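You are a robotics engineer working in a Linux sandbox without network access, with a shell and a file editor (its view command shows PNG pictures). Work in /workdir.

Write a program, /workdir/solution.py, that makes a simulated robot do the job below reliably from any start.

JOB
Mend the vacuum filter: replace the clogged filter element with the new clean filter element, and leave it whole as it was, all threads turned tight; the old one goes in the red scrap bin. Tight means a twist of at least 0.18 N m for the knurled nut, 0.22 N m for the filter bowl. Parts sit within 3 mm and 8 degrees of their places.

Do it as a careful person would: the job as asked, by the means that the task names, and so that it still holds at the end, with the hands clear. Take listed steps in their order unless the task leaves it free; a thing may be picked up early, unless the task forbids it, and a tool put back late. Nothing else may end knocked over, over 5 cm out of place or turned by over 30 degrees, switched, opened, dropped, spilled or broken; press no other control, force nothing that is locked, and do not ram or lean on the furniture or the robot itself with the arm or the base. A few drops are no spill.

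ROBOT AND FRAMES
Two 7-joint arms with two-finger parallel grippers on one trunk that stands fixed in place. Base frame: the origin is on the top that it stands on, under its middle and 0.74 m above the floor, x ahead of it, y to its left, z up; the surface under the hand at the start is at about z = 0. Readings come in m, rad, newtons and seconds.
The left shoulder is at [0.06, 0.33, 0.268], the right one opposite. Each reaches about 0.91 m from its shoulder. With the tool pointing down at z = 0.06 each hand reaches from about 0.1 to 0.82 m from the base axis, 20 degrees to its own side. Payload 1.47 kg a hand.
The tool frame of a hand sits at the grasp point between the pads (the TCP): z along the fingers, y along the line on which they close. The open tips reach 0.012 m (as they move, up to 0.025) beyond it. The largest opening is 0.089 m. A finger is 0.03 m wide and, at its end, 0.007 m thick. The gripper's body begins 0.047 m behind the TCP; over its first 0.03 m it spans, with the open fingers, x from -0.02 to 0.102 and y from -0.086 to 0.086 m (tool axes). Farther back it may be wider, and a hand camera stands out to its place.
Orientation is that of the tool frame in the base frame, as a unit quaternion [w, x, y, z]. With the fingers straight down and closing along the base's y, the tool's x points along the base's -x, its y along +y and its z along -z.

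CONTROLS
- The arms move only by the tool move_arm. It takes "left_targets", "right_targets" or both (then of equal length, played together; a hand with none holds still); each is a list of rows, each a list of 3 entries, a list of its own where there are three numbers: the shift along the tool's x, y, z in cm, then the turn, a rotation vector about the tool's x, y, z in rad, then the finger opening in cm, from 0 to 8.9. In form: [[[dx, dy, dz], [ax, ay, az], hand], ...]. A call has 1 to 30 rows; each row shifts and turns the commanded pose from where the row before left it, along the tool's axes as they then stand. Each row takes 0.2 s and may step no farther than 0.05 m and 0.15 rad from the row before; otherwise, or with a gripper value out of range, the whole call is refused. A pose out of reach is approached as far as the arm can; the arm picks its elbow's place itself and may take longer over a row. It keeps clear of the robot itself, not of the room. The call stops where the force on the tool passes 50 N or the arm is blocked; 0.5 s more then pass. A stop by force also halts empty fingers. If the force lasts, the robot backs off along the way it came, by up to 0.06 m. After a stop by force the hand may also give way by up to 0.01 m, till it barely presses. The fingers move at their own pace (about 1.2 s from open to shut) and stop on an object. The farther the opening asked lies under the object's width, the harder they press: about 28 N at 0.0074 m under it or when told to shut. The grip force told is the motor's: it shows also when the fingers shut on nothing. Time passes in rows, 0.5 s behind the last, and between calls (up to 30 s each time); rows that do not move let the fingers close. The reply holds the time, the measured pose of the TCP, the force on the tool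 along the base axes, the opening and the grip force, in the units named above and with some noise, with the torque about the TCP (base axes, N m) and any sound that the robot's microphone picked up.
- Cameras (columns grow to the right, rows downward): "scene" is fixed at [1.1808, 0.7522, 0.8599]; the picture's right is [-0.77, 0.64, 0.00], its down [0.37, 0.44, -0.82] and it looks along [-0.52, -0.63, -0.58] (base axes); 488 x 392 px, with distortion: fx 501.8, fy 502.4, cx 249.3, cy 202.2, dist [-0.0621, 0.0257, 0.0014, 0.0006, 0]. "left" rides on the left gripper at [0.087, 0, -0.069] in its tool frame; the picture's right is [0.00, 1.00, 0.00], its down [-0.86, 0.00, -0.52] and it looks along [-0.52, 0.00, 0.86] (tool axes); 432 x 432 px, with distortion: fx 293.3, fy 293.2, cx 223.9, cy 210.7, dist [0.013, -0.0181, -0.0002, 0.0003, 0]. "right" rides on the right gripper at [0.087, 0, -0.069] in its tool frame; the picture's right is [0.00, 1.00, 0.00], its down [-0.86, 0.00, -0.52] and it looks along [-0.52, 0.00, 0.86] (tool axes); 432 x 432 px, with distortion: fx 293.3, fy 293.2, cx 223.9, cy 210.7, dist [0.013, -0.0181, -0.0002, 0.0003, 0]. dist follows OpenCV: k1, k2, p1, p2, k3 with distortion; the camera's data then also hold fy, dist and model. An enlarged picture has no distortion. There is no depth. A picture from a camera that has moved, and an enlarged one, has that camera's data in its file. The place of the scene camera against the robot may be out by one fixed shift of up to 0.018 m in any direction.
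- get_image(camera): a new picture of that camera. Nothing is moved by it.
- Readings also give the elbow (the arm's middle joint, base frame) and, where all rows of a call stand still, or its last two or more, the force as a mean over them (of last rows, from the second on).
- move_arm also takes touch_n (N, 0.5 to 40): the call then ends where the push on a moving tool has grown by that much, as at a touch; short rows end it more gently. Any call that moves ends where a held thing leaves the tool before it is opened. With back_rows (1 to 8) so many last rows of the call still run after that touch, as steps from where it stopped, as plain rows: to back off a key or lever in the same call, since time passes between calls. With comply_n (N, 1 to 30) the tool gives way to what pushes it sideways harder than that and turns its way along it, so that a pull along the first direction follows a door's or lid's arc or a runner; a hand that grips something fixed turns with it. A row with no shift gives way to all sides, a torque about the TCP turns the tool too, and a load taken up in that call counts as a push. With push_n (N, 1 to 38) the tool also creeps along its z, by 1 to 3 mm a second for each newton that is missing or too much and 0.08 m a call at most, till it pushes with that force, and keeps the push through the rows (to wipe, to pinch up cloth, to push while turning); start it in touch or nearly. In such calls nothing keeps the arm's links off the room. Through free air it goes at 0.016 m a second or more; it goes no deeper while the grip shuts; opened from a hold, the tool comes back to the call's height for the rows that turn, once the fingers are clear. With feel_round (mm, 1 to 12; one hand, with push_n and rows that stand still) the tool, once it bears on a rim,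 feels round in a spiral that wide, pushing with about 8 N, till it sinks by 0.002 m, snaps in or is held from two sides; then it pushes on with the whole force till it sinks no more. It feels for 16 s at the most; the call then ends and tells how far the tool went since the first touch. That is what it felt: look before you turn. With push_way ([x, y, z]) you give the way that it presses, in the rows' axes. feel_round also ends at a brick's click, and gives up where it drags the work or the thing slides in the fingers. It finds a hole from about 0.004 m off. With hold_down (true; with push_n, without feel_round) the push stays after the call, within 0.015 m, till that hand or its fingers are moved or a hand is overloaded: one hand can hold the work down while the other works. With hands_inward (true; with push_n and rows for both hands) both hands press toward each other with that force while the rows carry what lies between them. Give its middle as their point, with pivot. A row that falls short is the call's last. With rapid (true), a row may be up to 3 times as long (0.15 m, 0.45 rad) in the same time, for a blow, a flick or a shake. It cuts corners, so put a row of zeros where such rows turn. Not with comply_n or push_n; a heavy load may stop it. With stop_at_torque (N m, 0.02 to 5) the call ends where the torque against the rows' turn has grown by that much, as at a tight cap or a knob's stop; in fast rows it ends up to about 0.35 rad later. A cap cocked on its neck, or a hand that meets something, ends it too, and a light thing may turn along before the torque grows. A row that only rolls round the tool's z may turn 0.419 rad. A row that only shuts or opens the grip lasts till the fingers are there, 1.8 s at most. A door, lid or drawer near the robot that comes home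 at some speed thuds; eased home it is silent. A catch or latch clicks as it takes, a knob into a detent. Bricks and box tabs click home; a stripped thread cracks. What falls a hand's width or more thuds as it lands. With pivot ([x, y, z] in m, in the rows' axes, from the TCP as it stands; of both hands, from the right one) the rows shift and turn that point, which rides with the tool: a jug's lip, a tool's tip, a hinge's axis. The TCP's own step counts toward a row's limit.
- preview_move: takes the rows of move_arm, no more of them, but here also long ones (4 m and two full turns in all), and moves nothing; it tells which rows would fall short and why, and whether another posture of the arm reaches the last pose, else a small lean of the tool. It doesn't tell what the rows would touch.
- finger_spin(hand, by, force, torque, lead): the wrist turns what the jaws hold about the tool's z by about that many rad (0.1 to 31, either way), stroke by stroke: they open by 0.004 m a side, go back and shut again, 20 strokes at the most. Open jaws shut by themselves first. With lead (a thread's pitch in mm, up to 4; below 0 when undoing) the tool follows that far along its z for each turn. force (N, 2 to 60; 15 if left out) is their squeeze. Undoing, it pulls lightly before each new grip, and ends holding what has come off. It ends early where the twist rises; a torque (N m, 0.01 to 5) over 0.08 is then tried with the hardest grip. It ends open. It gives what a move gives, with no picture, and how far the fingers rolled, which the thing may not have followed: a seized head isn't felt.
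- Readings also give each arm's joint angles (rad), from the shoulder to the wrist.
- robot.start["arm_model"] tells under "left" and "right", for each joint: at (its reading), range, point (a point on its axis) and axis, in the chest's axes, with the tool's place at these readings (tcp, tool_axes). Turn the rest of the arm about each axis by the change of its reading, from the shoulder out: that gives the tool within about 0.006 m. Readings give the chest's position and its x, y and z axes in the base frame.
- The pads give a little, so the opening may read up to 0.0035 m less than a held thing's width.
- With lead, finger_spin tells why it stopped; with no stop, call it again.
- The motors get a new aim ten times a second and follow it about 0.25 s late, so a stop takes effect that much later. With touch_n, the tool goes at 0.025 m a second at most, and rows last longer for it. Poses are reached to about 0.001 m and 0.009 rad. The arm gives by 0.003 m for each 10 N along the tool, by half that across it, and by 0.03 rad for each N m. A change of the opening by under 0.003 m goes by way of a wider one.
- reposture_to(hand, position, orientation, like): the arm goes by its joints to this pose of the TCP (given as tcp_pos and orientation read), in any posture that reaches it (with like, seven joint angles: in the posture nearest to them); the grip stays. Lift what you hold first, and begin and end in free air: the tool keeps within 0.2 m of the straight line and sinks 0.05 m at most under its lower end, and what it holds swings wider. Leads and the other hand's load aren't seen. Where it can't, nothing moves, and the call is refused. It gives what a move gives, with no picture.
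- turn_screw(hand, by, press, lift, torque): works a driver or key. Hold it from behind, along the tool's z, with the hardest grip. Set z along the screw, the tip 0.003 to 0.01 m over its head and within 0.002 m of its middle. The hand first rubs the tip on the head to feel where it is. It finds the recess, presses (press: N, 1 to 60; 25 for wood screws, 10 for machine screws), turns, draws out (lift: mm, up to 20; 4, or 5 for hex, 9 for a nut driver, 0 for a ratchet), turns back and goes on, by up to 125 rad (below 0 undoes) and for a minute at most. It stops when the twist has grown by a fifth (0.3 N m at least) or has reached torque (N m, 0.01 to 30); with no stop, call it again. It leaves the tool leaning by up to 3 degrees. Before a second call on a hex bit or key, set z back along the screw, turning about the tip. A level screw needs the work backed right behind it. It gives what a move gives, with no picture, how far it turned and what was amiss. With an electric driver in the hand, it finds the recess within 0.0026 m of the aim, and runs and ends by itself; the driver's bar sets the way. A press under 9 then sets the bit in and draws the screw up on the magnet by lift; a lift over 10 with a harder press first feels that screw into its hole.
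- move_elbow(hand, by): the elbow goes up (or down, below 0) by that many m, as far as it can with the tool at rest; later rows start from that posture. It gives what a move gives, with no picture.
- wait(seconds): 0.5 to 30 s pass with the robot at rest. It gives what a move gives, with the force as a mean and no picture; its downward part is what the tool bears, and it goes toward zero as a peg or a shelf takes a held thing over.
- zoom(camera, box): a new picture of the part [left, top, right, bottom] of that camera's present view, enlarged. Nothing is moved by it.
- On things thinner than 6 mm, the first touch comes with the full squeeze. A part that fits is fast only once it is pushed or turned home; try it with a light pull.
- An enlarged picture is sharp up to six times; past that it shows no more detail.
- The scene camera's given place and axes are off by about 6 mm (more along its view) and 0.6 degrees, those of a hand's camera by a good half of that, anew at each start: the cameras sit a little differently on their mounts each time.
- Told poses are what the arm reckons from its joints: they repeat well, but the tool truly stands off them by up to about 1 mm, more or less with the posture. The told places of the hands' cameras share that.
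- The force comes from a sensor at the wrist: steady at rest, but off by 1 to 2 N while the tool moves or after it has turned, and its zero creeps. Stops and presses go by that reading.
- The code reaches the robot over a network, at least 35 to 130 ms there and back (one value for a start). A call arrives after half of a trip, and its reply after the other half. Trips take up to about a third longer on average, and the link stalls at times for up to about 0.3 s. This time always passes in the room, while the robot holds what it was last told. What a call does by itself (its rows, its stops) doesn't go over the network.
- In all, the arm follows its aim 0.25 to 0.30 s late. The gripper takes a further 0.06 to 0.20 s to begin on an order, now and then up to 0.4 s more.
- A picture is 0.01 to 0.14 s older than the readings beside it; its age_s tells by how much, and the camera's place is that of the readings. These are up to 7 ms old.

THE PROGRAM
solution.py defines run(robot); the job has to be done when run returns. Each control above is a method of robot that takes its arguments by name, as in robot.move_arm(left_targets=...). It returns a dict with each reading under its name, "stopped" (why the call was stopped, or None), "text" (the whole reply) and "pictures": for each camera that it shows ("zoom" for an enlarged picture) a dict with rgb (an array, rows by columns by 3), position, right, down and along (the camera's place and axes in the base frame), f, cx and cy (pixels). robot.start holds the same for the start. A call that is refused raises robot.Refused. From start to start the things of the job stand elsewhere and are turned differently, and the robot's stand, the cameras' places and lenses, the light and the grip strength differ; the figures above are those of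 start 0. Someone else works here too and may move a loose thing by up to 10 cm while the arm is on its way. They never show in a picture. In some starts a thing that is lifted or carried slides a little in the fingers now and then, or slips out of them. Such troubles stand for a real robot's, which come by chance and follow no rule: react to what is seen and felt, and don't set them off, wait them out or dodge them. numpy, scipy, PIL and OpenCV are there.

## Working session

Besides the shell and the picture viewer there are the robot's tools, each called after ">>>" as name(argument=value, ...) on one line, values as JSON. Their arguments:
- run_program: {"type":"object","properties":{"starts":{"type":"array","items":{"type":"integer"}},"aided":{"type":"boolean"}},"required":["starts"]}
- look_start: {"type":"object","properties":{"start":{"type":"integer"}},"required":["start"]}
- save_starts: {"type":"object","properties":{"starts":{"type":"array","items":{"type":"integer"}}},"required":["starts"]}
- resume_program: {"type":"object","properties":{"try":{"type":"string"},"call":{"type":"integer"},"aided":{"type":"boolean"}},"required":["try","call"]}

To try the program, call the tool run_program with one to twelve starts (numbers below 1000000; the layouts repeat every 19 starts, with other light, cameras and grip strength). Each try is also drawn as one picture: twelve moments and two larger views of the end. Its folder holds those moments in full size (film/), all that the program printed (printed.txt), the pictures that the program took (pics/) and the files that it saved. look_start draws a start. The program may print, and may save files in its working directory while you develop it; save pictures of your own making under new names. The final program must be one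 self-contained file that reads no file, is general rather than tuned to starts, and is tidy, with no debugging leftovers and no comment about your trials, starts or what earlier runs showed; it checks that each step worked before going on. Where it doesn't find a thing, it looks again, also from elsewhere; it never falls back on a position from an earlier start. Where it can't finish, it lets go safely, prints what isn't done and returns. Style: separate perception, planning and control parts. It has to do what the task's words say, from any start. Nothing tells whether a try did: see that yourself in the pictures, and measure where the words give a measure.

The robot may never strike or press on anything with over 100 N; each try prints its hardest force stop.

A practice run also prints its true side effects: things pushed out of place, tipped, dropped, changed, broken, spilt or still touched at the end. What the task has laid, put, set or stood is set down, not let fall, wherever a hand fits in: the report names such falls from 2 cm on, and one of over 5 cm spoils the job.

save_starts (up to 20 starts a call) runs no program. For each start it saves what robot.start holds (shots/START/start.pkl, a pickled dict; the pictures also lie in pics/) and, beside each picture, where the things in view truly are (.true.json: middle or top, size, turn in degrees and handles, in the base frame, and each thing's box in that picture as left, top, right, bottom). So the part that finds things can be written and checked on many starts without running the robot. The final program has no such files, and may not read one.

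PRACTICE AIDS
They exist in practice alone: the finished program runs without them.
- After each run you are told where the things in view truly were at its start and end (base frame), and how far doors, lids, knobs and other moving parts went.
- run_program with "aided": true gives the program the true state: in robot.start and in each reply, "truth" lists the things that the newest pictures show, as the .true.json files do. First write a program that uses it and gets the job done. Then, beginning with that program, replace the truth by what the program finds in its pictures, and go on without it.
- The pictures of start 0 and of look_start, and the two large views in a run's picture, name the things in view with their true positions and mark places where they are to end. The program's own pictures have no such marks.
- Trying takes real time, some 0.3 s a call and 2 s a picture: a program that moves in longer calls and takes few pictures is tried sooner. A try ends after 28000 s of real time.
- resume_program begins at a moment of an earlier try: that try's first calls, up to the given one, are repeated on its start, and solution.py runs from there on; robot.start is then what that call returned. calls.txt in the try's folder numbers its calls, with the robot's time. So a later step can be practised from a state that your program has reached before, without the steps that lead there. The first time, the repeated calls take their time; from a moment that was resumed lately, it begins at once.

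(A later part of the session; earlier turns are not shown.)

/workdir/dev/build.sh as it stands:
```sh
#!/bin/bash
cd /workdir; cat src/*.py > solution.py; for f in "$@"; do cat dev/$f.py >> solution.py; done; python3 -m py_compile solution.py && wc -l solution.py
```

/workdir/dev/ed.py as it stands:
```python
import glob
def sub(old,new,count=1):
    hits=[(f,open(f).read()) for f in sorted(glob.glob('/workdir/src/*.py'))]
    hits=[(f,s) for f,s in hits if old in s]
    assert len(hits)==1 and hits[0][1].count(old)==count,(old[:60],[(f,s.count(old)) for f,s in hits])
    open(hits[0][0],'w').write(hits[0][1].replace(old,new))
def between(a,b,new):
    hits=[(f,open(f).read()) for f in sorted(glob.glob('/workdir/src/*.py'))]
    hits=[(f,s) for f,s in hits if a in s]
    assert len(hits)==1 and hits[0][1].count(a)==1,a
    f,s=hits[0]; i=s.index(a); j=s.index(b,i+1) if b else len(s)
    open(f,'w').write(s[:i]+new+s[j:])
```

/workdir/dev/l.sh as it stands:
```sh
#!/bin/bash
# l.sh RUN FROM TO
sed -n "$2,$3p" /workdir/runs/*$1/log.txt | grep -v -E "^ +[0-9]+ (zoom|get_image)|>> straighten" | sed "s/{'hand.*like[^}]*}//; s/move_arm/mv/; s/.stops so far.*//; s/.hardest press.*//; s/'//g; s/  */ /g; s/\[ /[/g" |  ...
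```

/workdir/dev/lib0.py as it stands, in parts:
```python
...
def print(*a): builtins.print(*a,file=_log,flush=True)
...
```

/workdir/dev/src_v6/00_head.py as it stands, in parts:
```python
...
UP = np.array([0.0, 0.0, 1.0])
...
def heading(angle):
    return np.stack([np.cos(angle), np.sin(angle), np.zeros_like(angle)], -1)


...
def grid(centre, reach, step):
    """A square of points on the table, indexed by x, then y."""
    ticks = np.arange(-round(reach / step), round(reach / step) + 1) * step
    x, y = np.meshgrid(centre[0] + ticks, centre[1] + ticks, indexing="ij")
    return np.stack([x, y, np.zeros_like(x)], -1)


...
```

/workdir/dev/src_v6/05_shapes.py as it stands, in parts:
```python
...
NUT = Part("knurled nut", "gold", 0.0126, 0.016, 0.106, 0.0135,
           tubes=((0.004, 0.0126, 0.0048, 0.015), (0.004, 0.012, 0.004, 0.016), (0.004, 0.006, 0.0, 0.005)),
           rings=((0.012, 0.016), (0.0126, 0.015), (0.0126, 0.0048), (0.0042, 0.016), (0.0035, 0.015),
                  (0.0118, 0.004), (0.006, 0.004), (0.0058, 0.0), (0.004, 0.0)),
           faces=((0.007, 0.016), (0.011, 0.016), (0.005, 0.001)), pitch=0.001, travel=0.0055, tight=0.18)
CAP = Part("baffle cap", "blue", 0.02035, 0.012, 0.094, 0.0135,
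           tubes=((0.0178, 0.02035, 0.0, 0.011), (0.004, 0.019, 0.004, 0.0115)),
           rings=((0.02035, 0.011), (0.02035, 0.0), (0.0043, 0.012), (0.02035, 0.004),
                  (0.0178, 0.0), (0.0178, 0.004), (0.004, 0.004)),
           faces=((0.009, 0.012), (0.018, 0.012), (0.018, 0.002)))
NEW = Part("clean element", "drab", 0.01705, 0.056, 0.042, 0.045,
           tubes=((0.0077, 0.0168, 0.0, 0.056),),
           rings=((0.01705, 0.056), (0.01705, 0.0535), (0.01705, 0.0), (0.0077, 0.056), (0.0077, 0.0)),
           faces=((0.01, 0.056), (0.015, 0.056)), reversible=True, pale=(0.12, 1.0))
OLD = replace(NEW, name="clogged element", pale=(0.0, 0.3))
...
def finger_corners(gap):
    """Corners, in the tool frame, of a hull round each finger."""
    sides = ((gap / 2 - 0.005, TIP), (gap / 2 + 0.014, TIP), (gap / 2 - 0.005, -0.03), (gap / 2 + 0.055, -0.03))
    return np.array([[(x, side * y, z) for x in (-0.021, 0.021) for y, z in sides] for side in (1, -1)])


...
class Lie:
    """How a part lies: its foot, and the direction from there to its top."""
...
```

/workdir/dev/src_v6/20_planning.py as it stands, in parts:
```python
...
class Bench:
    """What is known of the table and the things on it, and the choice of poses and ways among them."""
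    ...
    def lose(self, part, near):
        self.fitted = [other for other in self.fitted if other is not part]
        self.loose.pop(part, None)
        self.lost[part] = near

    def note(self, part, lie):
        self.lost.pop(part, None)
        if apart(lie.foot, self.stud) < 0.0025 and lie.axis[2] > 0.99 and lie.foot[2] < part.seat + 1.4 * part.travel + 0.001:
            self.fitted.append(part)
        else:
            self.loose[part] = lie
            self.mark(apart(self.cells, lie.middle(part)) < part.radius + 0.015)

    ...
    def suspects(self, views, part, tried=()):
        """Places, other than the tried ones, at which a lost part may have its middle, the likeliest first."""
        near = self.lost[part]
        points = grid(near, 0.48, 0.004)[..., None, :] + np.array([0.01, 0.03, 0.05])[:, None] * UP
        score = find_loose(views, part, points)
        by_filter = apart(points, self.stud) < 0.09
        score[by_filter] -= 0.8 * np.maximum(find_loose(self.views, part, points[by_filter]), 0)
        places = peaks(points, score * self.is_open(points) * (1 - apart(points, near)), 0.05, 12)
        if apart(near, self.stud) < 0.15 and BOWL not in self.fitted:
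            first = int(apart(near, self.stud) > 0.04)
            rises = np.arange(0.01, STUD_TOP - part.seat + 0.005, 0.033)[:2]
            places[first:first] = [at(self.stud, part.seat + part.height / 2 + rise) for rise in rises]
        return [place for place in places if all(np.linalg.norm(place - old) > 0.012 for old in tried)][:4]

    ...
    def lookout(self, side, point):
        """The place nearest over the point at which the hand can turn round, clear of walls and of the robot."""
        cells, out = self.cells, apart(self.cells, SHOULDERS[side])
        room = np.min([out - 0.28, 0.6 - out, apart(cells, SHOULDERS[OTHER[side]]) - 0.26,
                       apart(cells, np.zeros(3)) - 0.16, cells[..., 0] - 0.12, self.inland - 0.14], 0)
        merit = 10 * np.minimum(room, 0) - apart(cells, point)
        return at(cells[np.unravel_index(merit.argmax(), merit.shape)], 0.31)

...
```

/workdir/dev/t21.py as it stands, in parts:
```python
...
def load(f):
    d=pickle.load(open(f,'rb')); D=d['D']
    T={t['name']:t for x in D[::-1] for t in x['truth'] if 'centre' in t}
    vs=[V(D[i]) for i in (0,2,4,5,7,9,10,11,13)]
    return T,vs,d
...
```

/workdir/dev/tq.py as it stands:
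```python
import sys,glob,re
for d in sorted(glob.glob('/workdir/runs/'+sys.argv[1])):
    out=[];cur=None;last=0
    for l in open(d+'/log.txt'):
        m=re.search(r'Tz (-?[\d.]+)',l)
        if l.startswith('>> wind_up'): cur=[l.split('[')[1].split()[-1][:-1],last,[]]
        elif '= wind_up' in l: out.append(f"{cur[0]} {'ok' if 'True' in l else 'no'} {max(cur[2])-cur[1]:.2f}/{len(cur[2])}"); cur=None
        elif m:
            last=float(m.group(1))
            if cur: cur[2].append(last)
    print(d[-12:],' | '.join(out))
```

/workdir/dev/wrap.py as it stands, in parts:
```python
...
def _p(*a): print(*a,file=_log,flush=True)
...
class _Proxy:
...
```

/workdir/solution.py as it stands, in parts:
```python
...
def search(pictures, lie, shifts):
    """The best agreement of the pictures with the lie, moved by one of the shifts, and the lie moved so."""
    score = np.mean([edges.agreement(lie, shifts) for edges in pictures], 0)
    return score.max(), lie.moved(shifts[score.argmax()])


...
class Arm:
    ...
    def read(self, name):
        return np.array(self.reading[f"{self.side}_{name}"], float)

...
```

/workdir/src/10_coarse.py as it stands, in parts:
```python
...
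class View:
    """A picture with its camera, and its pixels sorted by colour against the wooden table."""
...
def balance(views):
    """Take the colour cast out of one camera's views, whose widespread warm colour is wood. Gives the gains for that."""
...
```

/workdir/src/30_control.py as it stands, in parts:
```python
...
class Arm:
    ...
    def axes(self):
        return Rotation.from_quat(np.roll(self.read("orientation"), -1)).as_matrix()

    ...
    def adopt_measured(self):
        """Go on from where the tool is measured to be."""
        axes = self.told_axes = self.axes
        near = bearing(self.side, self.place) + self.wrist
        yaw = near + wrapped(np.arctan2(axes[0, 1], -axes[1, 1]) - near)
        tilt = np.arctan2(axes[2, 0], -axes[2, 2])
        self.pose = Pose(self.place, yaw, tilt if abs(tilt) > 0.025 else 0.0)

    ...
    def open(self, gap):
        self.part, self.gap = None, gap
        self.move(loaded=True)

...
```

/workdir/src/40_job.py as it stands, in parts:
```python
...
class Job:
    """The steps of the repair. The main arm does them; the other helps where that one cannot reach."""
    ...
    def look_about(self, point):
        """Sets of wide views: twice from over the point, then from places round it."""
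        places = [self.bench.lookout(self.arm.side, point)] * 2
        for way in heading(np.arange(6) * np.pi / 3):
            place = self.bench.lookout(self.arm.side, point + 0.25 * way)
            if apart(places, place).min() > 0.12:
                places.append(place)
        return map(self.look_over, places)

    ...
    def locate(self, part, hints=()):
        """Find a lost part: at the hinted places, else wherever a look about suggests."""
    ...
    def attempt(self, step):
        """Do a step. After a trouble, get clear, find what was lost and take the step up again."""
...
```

>>> run_program(starts=[305,306,308,311,312,313,316,318], aided=true)

```text
start 305: the program ran to its end; ended at 341 s after 187 calls; force stops 0; side effects: filter baffle on the floor; picture: runs/047_start305/film.png
truly, at the start (base frame, m): clean filter element middle [0.527, 0.042, 0.028], turned -81.0 degrees; baffle cap middle [0.58, -0.04, 0.1], turned 180.0 degrees; knurled nut middle [0.58, -0.04, 0.114], turned 180.0 degrees; filter bowl middle [0.58, -0.04, 0.088], turned 180.0 degrees; clogged filter element middle [0.58, -0.04, 0.07], turned -180.0 degrees; red scrap bin top [0.726, -0.014, 0.003], turned -163.0 degrees
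truly, at the end (base frame, m): clean filter element middle [0.527, 0.042, 0.028], turned -81.0 degrees; baffle cap middle [-0.204, -0.276, -0.734], turned 151.0 degrees; knurled nut middle [0.489, -0.044, 0.008], turned 88.0 degrees; filter bowl middle [0.372, -0.191, 0.028], turned 121.0 degrees; clogged filter element middle [0.58, -0.04, 0.07], turned -180.0 degrees; red scrap bin top [0.726, -0.014, 0.003], turned -163.0 degrees; red scrap bin middle [0.722, -0.002, 0.038], turned -163.0 degrees; leaflet middle [0.691, -0.272, 0.133], turned -162.0 degrees
!! locate on the floor
('on the floor')
                     ^^^^^^^^^^^^^^^^^^^^^^^^^^^^^^^^^^
RuntimeError: on the floor

start 306: the program ran to its end; ended at 1123 s after 659 calls; force stops 0; side effects: none; picture: runs/047_start306/film.png
truly, at the start (base frame, m): clean filter element middle [0.191, -0.025, 0.028], turned 159.0 degrees; baffle cap middle [0.29, 0.18, 0.1], turned -90.0 degrees; knurled nut middle [0.29, 0.18, 0.114], turned -90.0 degrees; filter bowl middle [0.29, 0.18, 0.088], turned -90.0 degrees; clogged filter element middle [0.29, 0.18, 0.07], turned -90.0 degrees; red scrap bin top [0.301, 0.442, 0.003], turned -91.0 degrees; leaflet middle [0.561, 0.056, 0.133], turned -95.0 degrees; red scrap bin middle [0.288, 0.443, 0.038], turned -91.0 degrees
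truly, at the end (base frame, m): clean filter element middle [0.29, 0.18, 0.07], turned -169.0 degrees; baffle cap middle [0.29, 0.18, 0.1], turned -159.0 degrees; knurled nut middle [0.29, 0.18, 0.114], turned 42.0 degrees; filter bowl middle [0.29, 0.18, 0.088], turned -38.0 degrees; clogged filter element middle [0.31, 0.445, 0.031], turned 162.0 degrees; red scrap bin top [0.301, 0.442, 0.003], turned -91.0 degrees; leaflet middle [0.561, 0.056, 0.133], turned -95.0 degrees; red scrap bin middle [0.288, 0.443, 0.038], turned -91.0 degrees
!! unscrew the left arm did not get where it was sent
!! pick_up the clogged element is not where it was
The element is changed, nut and bowl are tight, and the old element is in the bin.

start 308: the program ran to its end; ended at 879 s after 525 calls; force stops 0; side effects: none; picture: runs/047_start308/film.png
truly, at the start (base frame, m): clean filter element middle [0.244, -0.21, 0.028], turned -163.0 degrees; baffle cap middle [0.29, 0.03, 0.1], turned -90.0 degrees; knurled nut middle [0.29, 0.03, 0.114], turned -90.0 degrees; filter bowl middle [0.29, 0.03, 0.088], turned -90.0 degrees; clogged filter element middle [0.29, 0.03, 0.07], turned -90.0 degrees; leaflet middle [0.522, 0.07, 0.133], turned -100.0 degrees; red scrap bin middle [0.192, 0.195, 0.038], turned -99.0 degrees
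truly, at the end (base frame, m): clean filter element middle [0.29, 0.03, 0.07], turned -151.0 degrees; baffle cap middle [0.29, 0.03, 0.1], turned -5.0 degrees; knurled nut middle [0.29, 0.03, 0.114], turned 44.0 degrees; filter bowl middle [0.29, 0.03, 0.088], turned 58.0 degrees; clogged filter element middle [0.211, 0.19, 0.031], turned 73.0 degrees; red scrap bin top [0.205, 0.193, 0.003], turned -99.0 degrees; leaflet middle [0.523, 0.071, 0.133], turned -100.0 degrees; red scrap bin middle [0.192, 0.195, 0.038], turned -99.0 degrees
The element is changed, nut and bowl are tight, and the old element is in the bin.

start 311: the program ran to its end; ended at 1292 s after 733 calls; force stops 0; side effects: none; picture: runs/047_start311/film.png
truly, at the start (base frame, m): clean filter element middle [0.031, -0.082, 0.028], turned 27.0 degrees; baffle cap middle [0.14, 0.08, 0.1], turned -90.0 degrees; knurled nut middle [0.14, 0.08, 0.114], turned -90.0 degrees; filter bowl middle [0.14, 0.08, 0.088], turned -90.0 degrees; clogged filter element middle [0.14, 0.08, 0.07], turned -90.0 degrees; leaflet middle [0.39, 0.2, 0.133], turned -96.0 degrees
truly, at the end (base frame, m): clean filter element middle [0.14, 0.08, 0.07], turned -115.0 degrees; baffle cap middle [0.14, 0.08, 0.1], turned -138.0 degrees; knurled nut middle [0.14, 0.08, 0.114], turned 127.0 degrees; filter bowl middle [0.14, 0.08, 0.088], turned 98.0 degrees; clogged filter element middle [0.04, 0.227, 0.031], turned 147.0 degrees; red scrap bin top [0.02, 0.206, 0.003], turned -82.0 degrees; red scrap bin middle [0.007, 0.204, 0.038], turned -82.0 degrees; leaflet middle [0.39, 0.2, 0.133], turned -96.0 degrees
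!! set_down something is in the way of the clogged element
!! pick_up the right arm did not get where it was sent
The element is changed, nut and bowl are tight, and the old element is in the bin.

start 312: the program ran to its end; ended at 1044 s after 535 calls; force stops 0; side effects: none; picture: runs/047_start312/film.png
truly, at the start (base frame, m): clean filter element middle [0.192, -0.132, 0.028], turned -73.0 degrees; baffle cap middle [0.24, -0.02, 0.1], turned -90.0 degrees; knurled nut middle [0.24, -0.02, 0.114], turned -90.0 degrees; filter bowl middle [0.24, -0.02, 0.088], turned -90.0 degrees; clogged filter element middle [0.24, -0.02, 0.07], turned -90.0 degrees; red scrap bin top [0.236, 0.164, 0.003], turned -112.0 degrees; leaflet middle [0.471, -0.116, 0.133], turned -88.0 degrees; red scrap bin middle [0.224, 0.169, 0.038], turned -112.0 degrees
truly, at the end (base frame, m): clean filter element middle [0.359, -0.575, 0.017], turned 125.0 degrees; baffle cap middle [0.313, -0.188, 0.006], turned 109.0 degrees; knurled nut middle [0.273, -0.231, 0.008], turned 122.0 degrees; filter bowl middle [0.32, -0.281, 0.028], turned -30.0 degrees; clogged filter element middle [0.238, 0.157, 0.031], turned -160.0 degrees; red scrap bin top [0.236, 0.166, 0.003], turned -111.0 degrees; leaflet middle [0.471, -0.116, 0.133], turned -88.0 degrees
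!! locate the clean element is not to be found
                                  ^^^^^^^^^^^^^^^^^^^^^^^^^^^^^^^^^^^^^^^^^
RuntimeError: not found

start 313: the program ran to its end; ended at 1176 s after 706 calls; force stops 0; side effects: none; picture: runs/047_start313/film.png
truly, at the start (base frame, m): clean filter element middle [0.12, -0.118, 0.028], turned 5.0 degrees; baffle cap middle [0.226, -0.042, 0.1], turned -135.0 degrees; knurled nut middle [0.226, -0.042, 0.114], turned -135.0 degrees; filter bowl middle [0.226, -0.042, 0.088], turned -135.0 degrees; clogged filter element middle [0.226, -0.042, 0.07], turned -135.0 degrees; red scrap bin top [0.353, 0.044, 0.003], turned -174.0 degrees; leaflet middle [0.393, -0.265, 0.133], turned -143.0 degrees; red scrap bin middle [0.351, 0.057, 0.038], turned -174.0 degrees
truly, at the end (base frame, m): clean filter element middle [0.226, -0.043, 0.07], turned -157.0 degrees; baffle cap middle [0.226, -0.043, 0.1], turned -171.0 degrees; knurled nut middle [0.226, -0.042, 0.114], turned -170.0 degrees; filter bowl middle [0.226, -0.042, 0.088], turned 60.0 degrees; clogged filter element middle [0.353, 0.038, 0.031], turned 173.0 degrees; red scrap bin top [0.366, 0.046, 0.003], turned -175.0 degrees; red scrap bin middle [0.365, 0.059, 0.038], turned -175.0 degrees; leaflet middle [0.393, -0.265, 0.133], turned -143.0 degrees
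!! pick_up the fingers do not get round the knurled nut
The element is changed, nut and bowl are tight, and the old element is in the bin.

start 316: the program ran to its end; ended at 1010 s after 598 calls; force stops 0; side effects: none; picture: runs/047_start316/film.png
truly, at the start (base frame, m): clean filter element middle [0.351, -0.197, 0.028], turned 36.0 degrees; baffle cap middle [0.39, 0.03, 0.1], turned -90.0 degrees; knurled nut middle [0.39, 0.03, 0.114], turned -90.0 degrees; filter bowl middle [0.39, 0.03, 0.088], turned -90.0 degrees; clogged filter element middle [0.39, 0.03, 0.07], turned -90.0 degrees; red scrap bin top [0.263, 0.193, 0.003], turned -128.0 degrees; red scrap bin middle [0.253, 0.201, 0.038], turned -128.0 degrees; leaflet middle [0.698, 0.007, 0.133], turned -87.0 degrees
truly, at the end (base frame, m): clean filter element middle [0.39, 0.03, 0.07], turned -38.0 degrees; baffle cap middle [0.39, 0.03, 0.1], turned -154.0 degrees; knurled nut middle [0.39, 0.03, 0.114], turned -47.0 degrees; filter bowl middle [0.39, 0.03, 0.088], turned 120.0 degrees; clogged filter element middle [0.266, 0.187, 0.031], turned 166.0 degrees; red scrap bin top [0.263, 0.193, 0.003], turned -128.0 degrees; red scrap bin middle [0.253, 0.201, 0.038], turned -128.0 degrees; leaflet middle [0.698, 0.007, 0.133], turned -87.0 degrees
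The element is changed, nut and bowl are tight, and the old element is in the bin.

start 318: the program ran to its end; ended at 1139 s after 706 calls; force stops 0; side effects: none; picture: runs/047_start318/film.png
truly, at the start (base frame, m): clean filter element middle [0.402, -0.211, 0.028], turned 16.0 degrees; baffle cap middle [0.39, -0.07, 0.1], turned -90.0 degrees; knurled nut middle [0.39, -0.07, 0.114], turned -90.0 degrees; filter bowl middle [0.39, -0.07, 0.088], turned -90.0 degrees; clogged filter element middle [0.39, -0.07, 0.07], turned -90.0 degrees; red scrap bin top [0.269, 0.176, 0.003], turned -93.0 degrees; red scrap bin middle [0.255, 0.177, 0.038], turned -93.0 degrees; leaflet middle [0.594, -0.022, 0.133], turned -94.0 degrees
truly, at the end (base frame, m): clean filter element middle [0.39, -0.07, 0.07], turned -115.0 degrees; baffle cap middle [0.39, -0.07, 0.1], turned -96.0 degrees; knurled nut middle [0.39, -0.07, 0.114], turned -155.0 degrees; filter bowl middle [0.39, -0.07, 0.088], turned 100.0 degrees; clogged filter element middle [0.277, 0.17, 0.031], turned 72.0 degrees; red scrap bin top [0.269, 0.176, 0.003], turned -93.0 degrees; leaflet middle [0.594, -0.022, 0.133], turned -94.0 degrees; red scrap bin middle [0.255, 0.177, 0.038], turned -93.0 degrees
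!! pick_up the clean element is not where it was
The element is changed, nut and bowl are tight, and the old element is in the bin.
```

```bash
cd /workdir && grep -c INJECT runs/047*/log.txt | cut -d: -f2 | tr '\n' ' '; python3 dev/tq.py '047*' | cut -c1-150; n=$(grep -n 'INJECT' runs/047_start312/log.txt | tail -1 | cut -d: -f1); W=170 dev/l.sh 047_start312 $n 99999 | grep -E "## suspects|!!|= suspects" | cut -c1-170 | head -12;  W=100 dev/l.sh 047_start312 $n $((n+3)); n=$(grep -n '!! unscrew' runs/047_start306/log.txt | tail -1 | cut -d: -f1); W=200 dev/l.sh 047_start306 $((n-9)) $((n+4))
```

```text
3 6 6 6 5 6 6 7 047_start305 
047_start306 nut ok 0.34/19 | bowl ok 0.51/7
047_start308 nut ok 0.29/19 | bowl ok 0.52/5
047_start311 nut ok 0.32/19 | bowl ok 0.74/6
047_start312 
047_start313 nut no 0.29/19 | nut ok 0.37/4 | bowl ok 0.46/5
047_start316 nut no 0.35/19 | nut ok 0.25/19 | bowl ok 0.63/7
047_start318 nut ok 0.32/19 | bowl ok 0.62/6
!! INJECT clean element 4 13
!! put_on Lost(the clean element slipped out of the fingers)
 = suspects [[.,.,.]] [[0.1045 -0.2682 0.05 ],[0.2392 -0.0206 0.08 ],[0.2392 -0.0206 0.113 ],[0.2085 -0.0842 0.05 ]] 0.8s
## suspects clean element ([0.359, -0.575, 0.017], 90) [398, 567, 567, 513]
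 = suspects [[.,.,.]] [[0.3645 0.0438 0.05 ],[0.0685 -0.0282 0.05 ],[0.0765 -0.2562 0.05 ],[0.0405 -0.0402 0.03 ]] 0.5s
## suspects clean element ([0.359, -0.575, 0.017], 90) [618, 619, 425, 622]
 = suspects [[.,.,.]] [[0.2925 -0.0762 0.05 ],[0.2925 0.0158 0.05 ],[0.3085 0.1358 0.01 ],[0.3245 0.1038 0.05 ]] 0.8s
## suspects clean element ([0.359, -0.575, 0.017], 90) [503, 594, 712, 679]
 = suspects [[.,.,.]] [[0.2725 0.0478 0.05 ],[0.3725 0.0798 0.03 ],[0.2245 0.0518 0.05 ],[0.1325 -0.2922 0.05 ]] 0.7s
## suspects clean element ([0.359, -0.575, 0.017], 90) [628, 654, 641, 362]
 = suspects [[.,.,.]] [[0.2005 -0.0522 0.05 ],[0.2045 0.0398 0.05 ],[0.2485 0.0438 0.05 ],[0.3565 -0.0842 0.05 ]] 0.7s
## suspects clean element ([0.359, -0.575, 0.017], 90) [546, 633, 628, 490]
!! INJECT clean element 4 13
 332 598.9 r mv 13 [239.3 -20.4 195.6] F [-0.1, 0.1, -0.3] Tz 0.0 gap 0.0244 0.0 q [0.9 -0.3 0.2 2.5
 T clean filter element [0.281, -0.462, 0.017] tilt 90 yaw -55.0 [-0.006, 0.04]
!! put_on Lost(the clean element slipped out of the fingers)
 110 198.3 l mv 1 [290.3 179.8 134.1] F [-1.3, 1.1, 2.9] Tz -0.01 gap 0.0552 24.0 q [-0.3 -0.8 0.9 2.8 0.7 1.1 2.2] el -0.17 
 111 199.5 l mv 1 [290.2 179.9 132.8] F [-0.3, 0.3, 0.0] Tz -0.01 gap 0.0665 0.1 q [-0.3 -0.8 0.9 2.8 0.7 1.1 2.2] el -0.18 
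 112 200.8 l move_elbow 0 {hand: left, by: 0.2} [290. 180. 132.4] F [-0.4, 0.1, 0.1] Tz -0.01 gap 0.0665 0.0 q [0.2 -0.6 0.4 2.8 0.3 0.9 2.5] el -0.07 
 113 204.2 l mv 13 [290.4 180.1 133.2] F [-0.7, -0.8, 2.2] Tz -0.02 gap 0.0665 0.1 q [1.2 -0.7 -0.7 2.8 -0.5 1. -2.2] el 0.12 
 = fit_on_stud [filter bowl] [0.5928,Lie[290.4 179.9 47.6][0. -0. 1.]] 0.1s
 115 205.2 l mv 1 [290.7 179.8 131.1] F [-0.4, -1.1, 2.2] Tz -0.02 gap 0.0665 0.1 q [1.2 -0.7 -0.7 2.8 -0.5 0.9 -2.2] el 0.12 
 116 206.4 l mv 1 [290.7 180.1 131.1] F [-0.4, 0.6, 2.9] Tz -0.01 gap 0.0557 25.6 q [1.2 -0.7 -0.7 2.8 -0.5 0.9 -2.2] el 0.12 
 117 209.6 l mv 14 [289.9 178.9 132.2] F [-7.3, 0.2, 2.3] Tz 0.06 gap 0.0559 26.5 q [0.4 -0.6 0.2 2.8 0.2 0.9 1.7] el -0.04 {stopped: 14 (left hand): the held thing left the tool}
!! unscrew Trouble(the left arm did not get where it was sent)
 118 211.0 l mv 1 [289.6 180.4 131.3] F [-0.1, 1.2, -1.3] Tz 0.01 gap 0.0713 0.0 q [0.4 -0.6 0.2 2.8 0.2 0.9 1.7] el -0.04 
 119 212.0 l mv 2 [289.8 180.2 173.5] F [0.1, 1.2, -1.1] Tz -0.01 gap 0.0713 0.0 q [0.4 -0.7 0.2 2.8 0.2 1. 1.7] el -0.04 
```

```bash
cd /workdir/dev && cat > e49.py <<'E'
from ed import *
sub('''        for way in heading(np.arange(6) * np.pi / 3):
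            place = self.bench.lookout(self.arm.side, point + 0.25 * way)
''','''        for out, way in product((0.25, 0.5), heading(np.arange(6) * np.pi / 3)):
            place = self.bench.lookout(self.arm.side, point + out * way)
''')
sub('''        near = self.lost[part]
        points = grid(near, 0.48, 0.004)''','''        near, middle = self.lost[part], np.mean([view.eye for view in views[-3:]], 0)
        points = grid(middle, 0.48, 0.004)''')
E
python3 e49.py; cut -c1-220 res.py | head -30; echo ----; cut -c1-220 cont.py | head -30; cat cfg.py; grep -E "= stud|= find_bin" ../runs/047_start312/log.txt
```

```text
def _revive(x,robot,memo):
    r=lambda y:_revive(y,robot,memo)
    if isinstance(x,list): return [r(i) for i in x]
    if not isinstance(x,tuple): return x
    if x[0]=='@part': return {p.name:p for p in(BOWL,NUT,CAP,NEW,OLD)}[x[1]]
    if x[0]=='@robot': return robot
    if x[0]=='@dict': return {r(k):r(v) for k,v in x[1]}
    if x[0]=='@tuple': return tuple(r(i) for i in x[1])
    if x[2] not in memo:
        memo[x[2]]=o=object.__new__(globals()[x[1]]); o.__dict__.update({k:r(v) for k,v in x[3].items()})
    return memo[x[2]]
def _resume(robot,name):
    n=int(name.split('_')[-1]); _pk.dump((n,'start',{},robot.start),_rec)
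    px=_Proxy(robot); px._n=n
    old=_revive(_pk.load(open(f'/workdir/dev/states/{name}.pkl','rb')),px,{})
    px.start=_pk.load(open('/workdir/runs/018_start102/rec.pkl','rb'))[3]
    job=Job(px)
    for s in job.arms: old.arms[s].__dict__={**vars(job.arms[s]),**vars(old.arms[s])}
    job.__dict__.update(vars(old)); return job
def run(robot):
    try: _probe(robot)
    except Exception:
        _p(_tb.format_exc()); print(_tb.format_exc()[-600:])
----
def _probe(robot):
    job=_resume(robot,_STATE); steps=job.steps()
    if '_px' in globals(): _px[0]=job.arm.robot
    if '_before' in globals(): _before(job)
    for k in _STEPS:
        try: job.attempt(steps[k][1])
        except job.troubles as t: print('STOPPED',steps[k][0],t); return

_STATE='027_start196_327'
_STEPS=[]; _PDROP=0
  = find_bin [] [[0.228 0.17  0.   ],4.3284] 1.0s
  = stud [ 0.245 -0.025  0.   ] [ 0.0007  0.0001 -0.0029]
  = find_bin [] [[0.224 0.164 0.   ],4.3284] 1.1s
  = stud [ 0.2389 -0.0206  0.    ] [-0.0002 -0.0004 -0.004 ]
```

```bash
cd /workdir/dev && cat > p312.py <<'E'

def run(robot):
    px=_Proxy(robot); now=px.start; f=open('/workdir/runs/047_start312/rec.pkl','rb'); px.start=last=_pk.load(f)[3]
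    job=Job(px); views={'left':[],'right':[]}
    while True:
        n,name,k,r=_pk.load(f)
        if name=='zoom': break
        if name=='get_image':
            a=job.arms[k['camera']]; a.reading=last; views[a.side].append(View(r['pictures'][a.side],0,finger_corners(.089)@a.axes.T+a.place))
        elif isinstance(r,dict) and 'left_tcp_pos' in r: last=r
    for s,a in job.arms.items(): a.reading=now; a.adopt_measured(); a.gains=balance(views[s])
    job.arms['left'].parked=True; job.arm=job.arms['right']; job.main='right'; job.arm.eye_shift=np.array([-.0002,-.0004,-.004])
    b=job.bench=Bench(views['left']+views['right'],np.array([.2389,-.0206,0])); b.fitted=[]
    b.note(CAP,Lie(np.array([.313,-.188,0]),UP)); b.note(NUT,Lie(np.array([.273,-.231,0]),UP)); b.note(OLD,Lie(np.array([.238,.157,.003]),UP))
    b.lose(NEW,np.array([.2085,-.0842,.1]))
    try: job.locate(NEW); job.attempt(partial(job.install,NEW)); print('fitted')
    except Exception: _p(_tb.format_exc()); print(_tb.format_exc()[-300:])
E
./build.sh wrap p312; grep -E "^ *33[2-4]" ../runs/047_start312/calls.txt | cut -c1-100
```

```text
1908 solution.py
332 598.9 s move_arm
333 599.7 s move_arm
334 601.5 s move_arm
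```

>>> resume_program(try="047_start312", call=333)

```text
start 312: the program ran to its end; ended at 1223 s after 292 calls; force stops 0; side effects: none; picture: runs/048_start312/film.png
truly, at the start (base frame, m): clean filter element middle [0.192, -0.132, 0.028], turned -73.0 degrees; baffle cap middle [0.24, -0.02, 0.1], turned -90.0 degrees; knurled nut middle [0.24, -0.02, 0.114], turned -90.0 degrees; filter bowl middle [0.24, -0.02, 0.088], turned -90.0 degrees; clogged filter element middle [0.24, -0.02, 0.07], turned -90.0 degrees; red scrap bin top [0.236, 0.164, 0.003], turned -112.0 degrees; leaflet middle [0.471, -0.116, 0.133], turned -88.0 degrees; red scrap bin middle [0.224, 0.169, 0.038], turned -112.0 degrees
truly, at the end (base frame, m): clean filter element middle [0.24, -0.02, 0.07], turned 159.0 degrees; baffle cap middle [0.313, -0.188, 0.006], turned 109.0 degrees; knurled nut middle [0.273, -0.231, 0.008], turned 122.0 degrees; filter bowl middle [0.32, -0.281, 0.028], turned -30.0 degrees; clogged filter element middle [0.238, 0.157, 0.031], turned -160.0 degrees; red scrap bin top [0.236, 0.166, 0.003], turned -111.0 degrees; red scrap bin middle [0.224, 0.171, 0.038], turned -111.0 degrees; leaflet middle [0.471, -0.116, 0.133], turned -88.0 degrees
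fitted
```

```bash
cd /workdir && cp -r src dev/src_v7 && dev/build.sh wrap
```

```text
1891 solution.py
```

>>> run_program(starts=[319,321,323,324,325,326,327,330,331,332,335,336])

```text
start 319: the program ran to its end; ended at 625 s after 387 calls; force stops 0; side effects: none; picture: runs/049_start319/film.png
truly, at the start (base frame, m): clean filter element middle [0.204, -0.167, 0.028], turned 8.0 degrees; baffle cap middle [0.24, -0.02, 0.1], turned -90.0 degrees; knurled nut middle [0.24, -0.02, 0.114], turned -90.0 degrees; filter bowl middle [0.24, -0.02, 0.088], turned -90.0 degrees; clogged filter element middle [0.24, -0.02, 0.07], turned -90.0 degrees; leaflet middle [0.537, 0.0, 0.133], turned -98.0 degrees; red scrap bin middle [0.173, 0.17, 0.038], turned -87.0 degrees
truly, at the end (base frame, m): clean filter element middle [0.24, -0.02, 0.07], turned 18.0 degrees; baffle cap middle [0.24, -0.02, 0.1], turned -72.0 degrees; knurled nut middle [0.24, -0.02, 0.114], turned 103.0 degrees; filter bowl middle [0.24, -0.02, 0.088], turned 58.0 degrees; clogged filter element middle [0.19, 0.169, 0.031], turned 150.0 degrees; red scrap bin top [0.186, 0.17, 0.003], turned -87.0 degrees; red scrap bin middle [0.173, 0.17, 0.038], turned -87.0 degrees; leaflet middle [0.537, 0.0, 0.133], turned -98.0 degrees
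!! pick_up the baffle cap is not where it was
The element is changed, nut and bowl are tight, and the old element is in the bin.

start 321: the program ran to its end; ended at 580 s after 350 calls; force stops 0; side effects: none; picture: runs/049_start321/film.png
truly, at the start (base frame, m): clean filter element middle [0.392, -0.205, 0.028], turned 96.0 degrees; baffle cap middle [0.39, -0.07, 0.1], turned -90.0 degrees; knurled nut middle [0.39, -0.07, 0.114], turned -90.0 degrees; filter bowl middle [0.39, -0.07, 0.088], turned -90.0 degrees; clogged filter element middle [0.39, -0.07, 0.07], turned -90.0 degrees; red scrap bin top [0.33, 0.196, 0.003], turned -56.0 degrees; red scrap bin middle [0.319, 0.189, 0.038], turned -56.0 degrees
truly, at the end (base frame, m): clean filter element middle [0.391, -0.07, 0.07], turned 94.0 degrees; baffle cap middle [0.39, -0.071, 0.1], turned -90.0 degrees; knurled nut middle [0.39, -0.07, 0.114], turned 110.0 degrees; filter bowl middle [0.39, -0.07, 0.088], turned 51.0 degrees; clogged filter element middle [0.334, 0.196, 0.031], turned 136.0 degrees; red scrap bin top [0.33, 0.196, 0.003], turned -56.0 degrees; leaflet middle [0.676, -0.113, 0.133], turned -99.0 degrees; red scrap bin middle [0.319, 0.189, 0.038], turned -56.0 degrees
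!! pick_up the baffle cap is not where it was
The element is changed, nut and bowl are tight, and the old element is in the bin.

start 323: the program ran to its end; ended at 733 s after 388 calls; force stops 0; side effects: none; picture: runs/049_start323/film.png
truly, at the start (base frame, m): clean filter element middle [0.459, -0.031, 0.028], turned 105.0 degrees; baffle cap middle [0.58, -0.04, 0.1], turned 180.0 degrees; knurled nut middle [0.58, -0.04, 0.114], turned 180.0 degrees; filter bowl middle [0.58, -0.04, 0.088], turned 180.0 degrees; clogged filter element middle [0.58, -0.04, 0.07], turned -180.0 degrees; red scrap bin top [0.705, 0.075, 0.003], turned 162.0 degrees; leaflet middle [0.621, -0.278, 0.133], turned -173.0 degrees
truly, at the end (base frame, m): clean filter element middle [0.581, -0.04, 0.07], turned 114.0 degrees; baffle cap middle [0.58, -0.04, 0.1], turned -173.0 degrees; knurled nut middle [0.58, -0.04, 0.114], turned 17.0 degrees; filter bowl middle [0.58, -0.04, 0.088], turned -78.0 degrees; clogged filter element middle [0.704, 0.069, 0.031], turned 66.0 degrees; red scrap bin top [0.705, 0.075, 0.003], turned 162.0 degrees; red scrap bin middle [0.709, 0.088, 0.038], turned 162.0 degrees; leaflet middle [0.621, -0.278, 0.133], turned -173.0 degrees
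!! lift the filter bowl slipped out of the fingers
!! pick_up the filter bowl is not where it was
The element is changed, nut and bowl are tight, and the old element is in the bin.

start 324: the program ran to its end; ended at 595 s after 360 calls; force stops 0; side effects: none; picture: runs/049_start324/film.png
truly, at the start (base frame, m): clean filter element middle [0.527, 0.042, 0.028], turned -81.0 degrees; baffle cap middle [0.58, -0.04, 0.1], turned 180.0 degrees; knurled nut middle [0.58, -0.04, 0.114], turned 180.0 degrees; filter bowl middle [0.58, -0.04, 0.088], turned 180.0 degrees; clogged filter element middle [0.58, -0.04, 0.07], turned -180.0 degrees; red scrap bin top [0.726, -0.014, 0.003], turned -163.0 degrees; leaflet middle [0.691, -0.272, 0.133], turned -162.0 degrees
truly, at the end (base frame, m): clean filter element middle [0.58, -0.04, 0.07], turned -85.0 degrees; baffle cap middle [0.58, -0.04, 0.1], turned -171.0 degrees; knurled nut middle [0.58, -0.04, 0.114], turned 11.0 degrees; filter bowl middle [0.58, -0.04, 0.088], turned -53.0 degrees; clogged filter element middle [0.725, -0.008, 0.031], turned 85.0 degrees; red scrap bin top [0.726, -0.014, 0.003], turned -163.0 degrees; red scrap bin middle [0.722, -0.002, 0.038], turned -163.0 degrees; leaflet middle [0.691, -0.272, 0.133], turned -162.0 degrees
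!! pick_up the filter bowl is not where it was
The element is changed, nut and bowl are tight, and the old element is in the bin.

start 325: the program ran to its end; ended at 626 s after 376 calls; force stops 0; side effects: none; picture: runs/049_start325/film.png
truly, at the start (base frame, m): clean filter element middle [0.191, -0.025, 0.028], turned 159.0 degrees; baffle cap middle [0.29, 0.18, 0.1], turned -90.0 degrees; knurled nut middle [0.29, 0.18, 0.114], turned -90.0 degrees; filter bowl middle [0.29, 0.18, 0.088], turned -90.0 degrees; clogged filter element middle [0.29, 0.18, 0.07], turned -90.0 degrees; red scrap bin top [0.301, 0.442, 0.003], turned -91.0 degrees; leaflet middle [0.561, 0.056, 0.133], turned -95.0 degrees; red scrap bin middle [0.288, 0.443, 0.038], turned -91.0 degrees
truly, at the end (base frame, m): clean filter element middle [0.29, 0.18, 0.07], turned -57.0 degrees; baffle cap middle [0.29, 0.18, 0.1], turned 145.0 degrees; knurled nut middle [0.29, 0.18, 0.114], turned 53.0 degrees; filter bowl middle [0.29, 0.18, 0.088], turned 44.0 degrees; clogged filter element middle [0.296, 0.44, 0.031], turned -18.0 degrees; red scrap bin top [0.301, 0.442, 0.003], turned -91.0 degrees; leaflet middle [0.561, 0.056, 0.133], turned -95.0 degrees; red scrap bin middle [0.288, 0.443, 0.038], turned -91.0 degrees
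!! set_down the clogged element slipped out of the fingers
!! pick_up the baffle cap is not where it was
The element is changed, nut and bowl are tight, and the old element is in the bin.

start 326: the program ran to its end; ended at 595 s after 370 calls; force stops 0; side effects: none; picture: runs/049_start326/film.png
truly, at the start (base frame, m): clean filter element middle [0.163, -0.254, 0.028], turned -131.0 degrees; baffle cap middle [0.29, -0.07, 0.1], turned -90.0 degrees; knurled nut middle [0.29, -0.07, 0.114], turned -90.0 degrees; filter bowl middle [0.29, -0.07, 0.088], turned -90.0 degrees; clogged filter element middle [0.29, -0.07, 0.07], turned -90.0 degrees; red scrap bin top [0.238, 0.216, 0.003], turned -117.0 degrees; leaflet middle [0.546, 0.027, 0.133], turned -109.0 degrees; red scrap bin middle [0.227, 0.222, 0.038], turned -117.0 degrees
truly, at the end (base frame, m): clean filter element middle [0.29, -0.069, 0.07], turned -119.0 degrees; baffle cap middle [0.29, -0.069, 0.1], turned -106.0 degrees; knurled nut middle [0.29, -0.07, 0.114], turned 113.0 degrees; filter bowl middle [0.29, -0.07, 0.088], turned 57.0 degrees; clogged filter element middle [0.241, 0.212, 0.031], turned 175.0 degrees; red scrap bin top [0.238, 0.216, 0.003], turned -117.0 degrees; leaflet middle [0.546, 0.027, 0.133], turned -109.0 degrees; red scrap bin middle [0.227, 0.222, 0.038], turned -117.0 degrees
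!! put_aside the baffle cap slipped out of the fingers
The element is changed, nut and bowl are tight, and the old element is in the bin.

start 327: the program ran to its end; ended at 525 s after 328 calls; force stops 0; side effects: none; picture: runs/049_start327/film.png
truly, at the start (base frame, m): clean filter element middle [0.244, -0.21, 0.028], turned -163.0 degrees; baffle cap middle [0.29, 0.03, 0.1], turned -90.0 degrees; knurled nut middle [0.29, 0.03, 0.114], turned -90.0 degrees; filter bowl middle [0.29, 0.03, 0.088], turned -90.0 degrees; clogged filter element middle [0.29, 0.03, 0.07], turned -90.0 degrees; leaflet middle [0.522, 0.07, 0.133], turned -100.0 degrees; red scrap bin middle [0.192, 0.195, 0.038], turned -99.0 degrees
truly, at the end (base frame, m): clean filter element middle [0.29, 0.03, 0.07], turned 162.0 degrees; baffle cap middle [0.29, 0.03, 0.1], turned -152.0 degrees; knurled nut middle [0.29, 0.03, 0.114], turned 97.0 degrees; filter bowl middle [0.29, 0.03, 0.088], turned 57.0 degrees; clogged filter element middle [0.211, 0.191, 0.031], turned -141.0 degrees; red scrap bin top [0.205, 0.193, 0.003], turned -99.0 degrees; leaflet middle [0.522, 0.07, 0.133], turned -100.0 degrees; red scrap bin middle [0.192, 0.195, 0.038], turned -99.0 degrees
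The element is changed, nut and bowl are tight, and the old element is in the bin.

start 330: the program ran to its end; ended at 628 s after 363 calls; force stops 0; side effects: none; picture: runs/049_start330/film.png
truly, at the start (base frame, m): clean filter element middle [0.031, -0.082, 0.028], turned 27.0 degrees; baffle cap middle [0.14, 0.08, 0.1], turned -90.0 degrees; knurled nut middle [0.14, 0.08, 0.114], turned -90.0 degrees; filter bowl middle [0.14, 0.08, 0.088], turned -90.0 degrees; clogged filter element middle [0.14, 0.08, 0.07], turned -90.0 degrees
truly, at the end (base frame, m): clean filter element middle [0.14, 0.08, 0.07], turned 9.0 degrees; baffle cap middle [0.14, 0.08, 0.1], turned -92.0 degrees; knurled nut middle [0.14, 0.08, 0.114], turned 122.0 degrees; filter bowl middle [0.14, 0.08, 0.088], turned 63.0 degrees; clogged filter element middle [0.028, 0.203, 0.031], turned -144.0 degrees; red scrap bin top [0.021, 0.201, 0.003], turned -82.0 degrees; red scrap bin middle [0.008, 0.199, 0.038], turned -82.0 degrees; leaflet middle [0.39, 0.2, 0.133], turned -96.0 degrees
The element is changed, nut and bowl are tight, and the old element is in the bin.

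start 331: the program ran to its end; ended at 548 s after 339 calls; force stops 0; side effects: none; picture: runs/049_start331/film.png
truly, at the start (base frame, m): clean filter element middle [0.192, -0.132, 0.028], turned -73.0 degrees; baffle cap middle [0.24, -0.02, 0.1], turned -90.0 degrees; knurled nut middle [0.24, -0.02, 0.114], turned -90.0 degrees; filter bowl middle [0.24, -0.02, 0.088], turned -90.0 degrees; clogged filter element middle [0.24, -0.02, 0.07], turned -90.0 degrees; red scrap bin top [0.236, 0.164, 0.003], turned -112.0 degrees; leaflet middle [0.471, -0.116, 0.133], turned -88.0 degrees; red scrap bin middle [0.224, 0.169, 0.038], turned -112.0 degrees
truly, at the end (base frame, m): clean filter element middle [0.24, -0.02, 0.07], turned -130.0 degrees; baffle cap middle [0.24, -0.02, 0.1], turned -161.0 degrees; knurled nut middle [0.24, -0.02, 0.114], turned 102.0 degrees; filter bowl middle [0.24, -0.02, 0.088], turned 55.0 degrees; clogged filter element middle [0.242, 0.162, 0.031], turned -159.0 degrees; red scrap bin top [0.236, 0.164, 0.003], turned -112.0 degrees; leaflet middle [0.471, -0.116, 0.133], turned -88.0 degrees; red scrap bin middle [0.224, 0.169, 0.038], turned -112.0 degrees
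The element is changed, nut and bowl are tight, and the old element is in the bin.

start 332: the program ran to its end; ended at 603 s after 360 calls; force stops 0; side effects: none; picture: runs/049_start332/film.png
truly, at the start (base frame, m): clean filter element middle [0.12, -0.118, 0.028], turned 5.0 degrees; baffle cap middle [0.226, -0.042, 0.1], turned -135.0 degrees; knurled nut middle [0.226, -0.042, 0.114], turned -135.0 degrees; filter bowl middle [0.226, -0.042, 0.088], turned -135.0 degrees; clogged filter element middle [0.226, -0.042, 0.07], turned -135.0 degrees; red scrap bin top [0.353, 0.044, 0.003], turned -174.0 degrees; leaflet middle [0.393, -0.265, 0.133], turned -143.0 degrees; red scrap bin middle [0.351, 0.057, 0.038], turned -174.0 degrees
truly, at the end (base frame, m): clean filter element middle [0.227, -0.043, 0.07], turned 30.0 degrees; baffle cap middle [0.226, -0.042, 0.1], turned 175.0 degrees; knurled nut middle [0.226, -0.042, 0.114], turned 69.0 degrees; filter bowl middle [0.226, -0.042, 0.088], turned -39.0 degrees; clogged filter element middle [0.35, 0.038, 0.031], turned -152.0 degrees; red scrap bin top [0.353, 0.044, 0.003], turned -174.0 degrees; red scrap bin middle [0.351, 0.057, 0.038], turned -174.0 degrees; leaflet middle [0.393, -0.265, 0.133], turned -143.0 degrees
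!! lift the filter bowl slipped out of the fingers
!! pick_up the knurled nut is not where it was
The element is changed, nut and bowl are tight, and the old element is in the bin.

start 335: the program ran to its end; ended at 522 s after 309 calls; force stops 0; side effects: none; picture: runs/049_start335/film.png
truly, at the start (base frame, m): clean filter element middle [0.351, -0.197, 0.028], turned 36.0 degrees; baffle cap middle [0.39, 0.03, 0.1], turned -90.0 degrees; knurled nut middle [0.39, 0.03, 0.114], turned -90.0 degrees; filter bowl middle [0.39, 0.03, 0.088], turned -90.0 degrees; clogged filter element middle [0.39, 0.03, 0.07], turned -90.0 degrees; red scrap bin top [0.263, 0.193, 0.003], turned -128.0 degrees; red scrap bin middle [0.253, 0.201, 0.038], turned -128.0 degrees; leaflet middle [0.698, 0.007, 0.133], turned -87.0 degrees
truly, at the end (base frame, m): clean filter element middle [0.39, 0.03, 0.07], turned 58.0 degrees; baffle cap middle [0.39, 0.03, 0.1], turned -89.0 degrees; knurled nut middle [0.39, 0.03, 0.114], turned 90.0 degrees; filter bowl middle [0.39, 0.03, 0.088], turned 41.0 degrees; clogged filter element middle [0.268, 0.19, 0.031], turned 143.0 degrees; red scrap bin top [0.263, 0.193, 0.003], turned -128.0 degrees; red scrap bin middle [0.253, 0.201, 0.038], turned -128.0 degrees; leaflet middle [0.698, 0.007, 0.133], turned -87.0 degrees
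The element is changed, nut and bowl are tight, and the old element is in the bin.

start 336: the program ran to its end; ended at 537 s after 327 calls; force stops 0; side effects: none; picture: runs/049_start336/film.png
truly, at the start (base frame, m): clean filter element middle [0.471, -0.062, 0.028], turned -112.0 degrees; baffle cap middle [0.58, -0.04, 0.1], turned 180.0 degrees; knurled nut middle [0.58, -0.04, 0.114], turned 180.0 degrees; filter bowl middle [0.58, -0.04, 0.088], turned 180.0 degrees; clogged filter element middle [0.58, -0.04, 0.07], turned -180.0 degrees; red scrap bin top [0.749, 0.053, 0.003], turned -159.0 degrees; leaflet middle [0.538, -0.303, 0.133], turned -174.0 degrees
truly, at the end (base frame, m): clean filter element middle [0.58, -0.04, 0.07], turned -104.0 degrees; baffle cap middle [0.58, -0.04, 0.1], turned -167.0 degrees; knurled nut middle [0.58, -0.04, 0.114], turned 24.0 degrees; filter bowl middle [0.58, -0.04, 0.088], turned -52.0 degrees; clogged filter element middle [0.752, 0.046, 0.031], turned 91.0 degrees; red scrap bin top [0.749, 0.053, 0.003], turned -159.0 degrees; red scrap bin middle [0.744, 0.066, 0.038], turned -159.0 degrees; leaflet middle [0.538, -0.303, 0.133], turned -174.0 degrees
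The element is changed, nut and bowl are tight, and the old element is in the bin.
```

```bash
cd /workdir && python3 dev/tq.py '049*' | cut -c1-150; dev/build.sh; python3 - <<'E'
import ast,re,collections
src=open('/workdir/solution.py').read(); tree=ast.parse(src)
words=collections.Counter(re.findall(r'[A-Za-z_]\w*',src))
names=[n.name for n in ast.walk(tree) if isinstance(n,(ast.FunctionDef,ast.ClassDef))]
names+=[n.id for n in ast.walk(tree) if isinstance(n,ast.Name) and isinstance(n.ctx,ast.Store)]
names+=[n.attr for n in ast.walk(tree) if isinstance(n,ast.Attribute) and isinstance(n.ctx,ast.Store)]
names+=[a.asname or a.name for n in ast.walk(tree) if isinstance(n,(ast.Import,ast.ImportFrom)) for a in n.names]
print('used once:',sorted({n for n in names if words[n]<2}))
for f in ast.walk(tree):
    if isinstance(f,ast.FunctionDef):
        st={n.id for n in ast.walk(f) if isinstance(n,ast.Name) and isinstance(n.ctx,ast.Store)}|{a.arg for a in f.args.args}
        ld={n.id for n in ast.walk(f) if isinstance(n,ast.Name) and isinstance(n.ctx,ast.Load)}
        if st-ld-{'_','self'}: print(f.name,st-ld)
print('longest line',max(map(len,src.split('\n'))))
for i,l in enumerate(src.split('\n'),1):
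    if re.search(r'truth|print\(|pickle|\bopen\(["\']|TODO|debug|trial|start \d',l): print(i,l[:130])
E
```

```text
049_start319 nut no 0.01/4 | nut no 0.05/4 | nut no 0.31/19 | nut ok 0.27/19 | bowl ok 0.52/7
049_start321 nut no 0.09/4 | nut ok 0.27/19 | bowl ok 0.49/7
049_start323 nut no 0.02/4 | nut ok 0.36/19 | bowl ok 0.81/7
049_start324 nut no 0.13/4 | nut ok 0.31/19 | bowl ok 0.75/6
049_start325 nut no 0.03/4 | nut ok 0.37/5 | bowl ok 0.68/5
049_start326 nut no 0.05/4 | nut ok 0.36/19 | bowl ok 0.84/7
049_start327 nut ok 0.36/19 | bowl no 0.03/4 | bowl ok 0.48/4
049_start330 nut ok 0.41/12 | bowl ok 0.70/3
049_start331 nut no 0.08/4 | nut ok 0.31/19 | bowl ok 0.60/7
049_start332 nut no 0.02/4 | nut ok 0.37/6 | bowl ok 0.46/5
049_start335 nut ok 0.38/3 | bowl ok 0.74/7
049_start336 nut no 0.01/4 | nut ok 0.36/18 | bowl ok 0.69/6
1820 solution.py
used once: ['run']
longest line 131
1818             print(f"Stopped because {trouble}. Not done: {'; '.join(name for name, _ in steps[done:])}.")
1820     print("The element is changed, nut and bowl are tight, and the old element is in the bin.")
```

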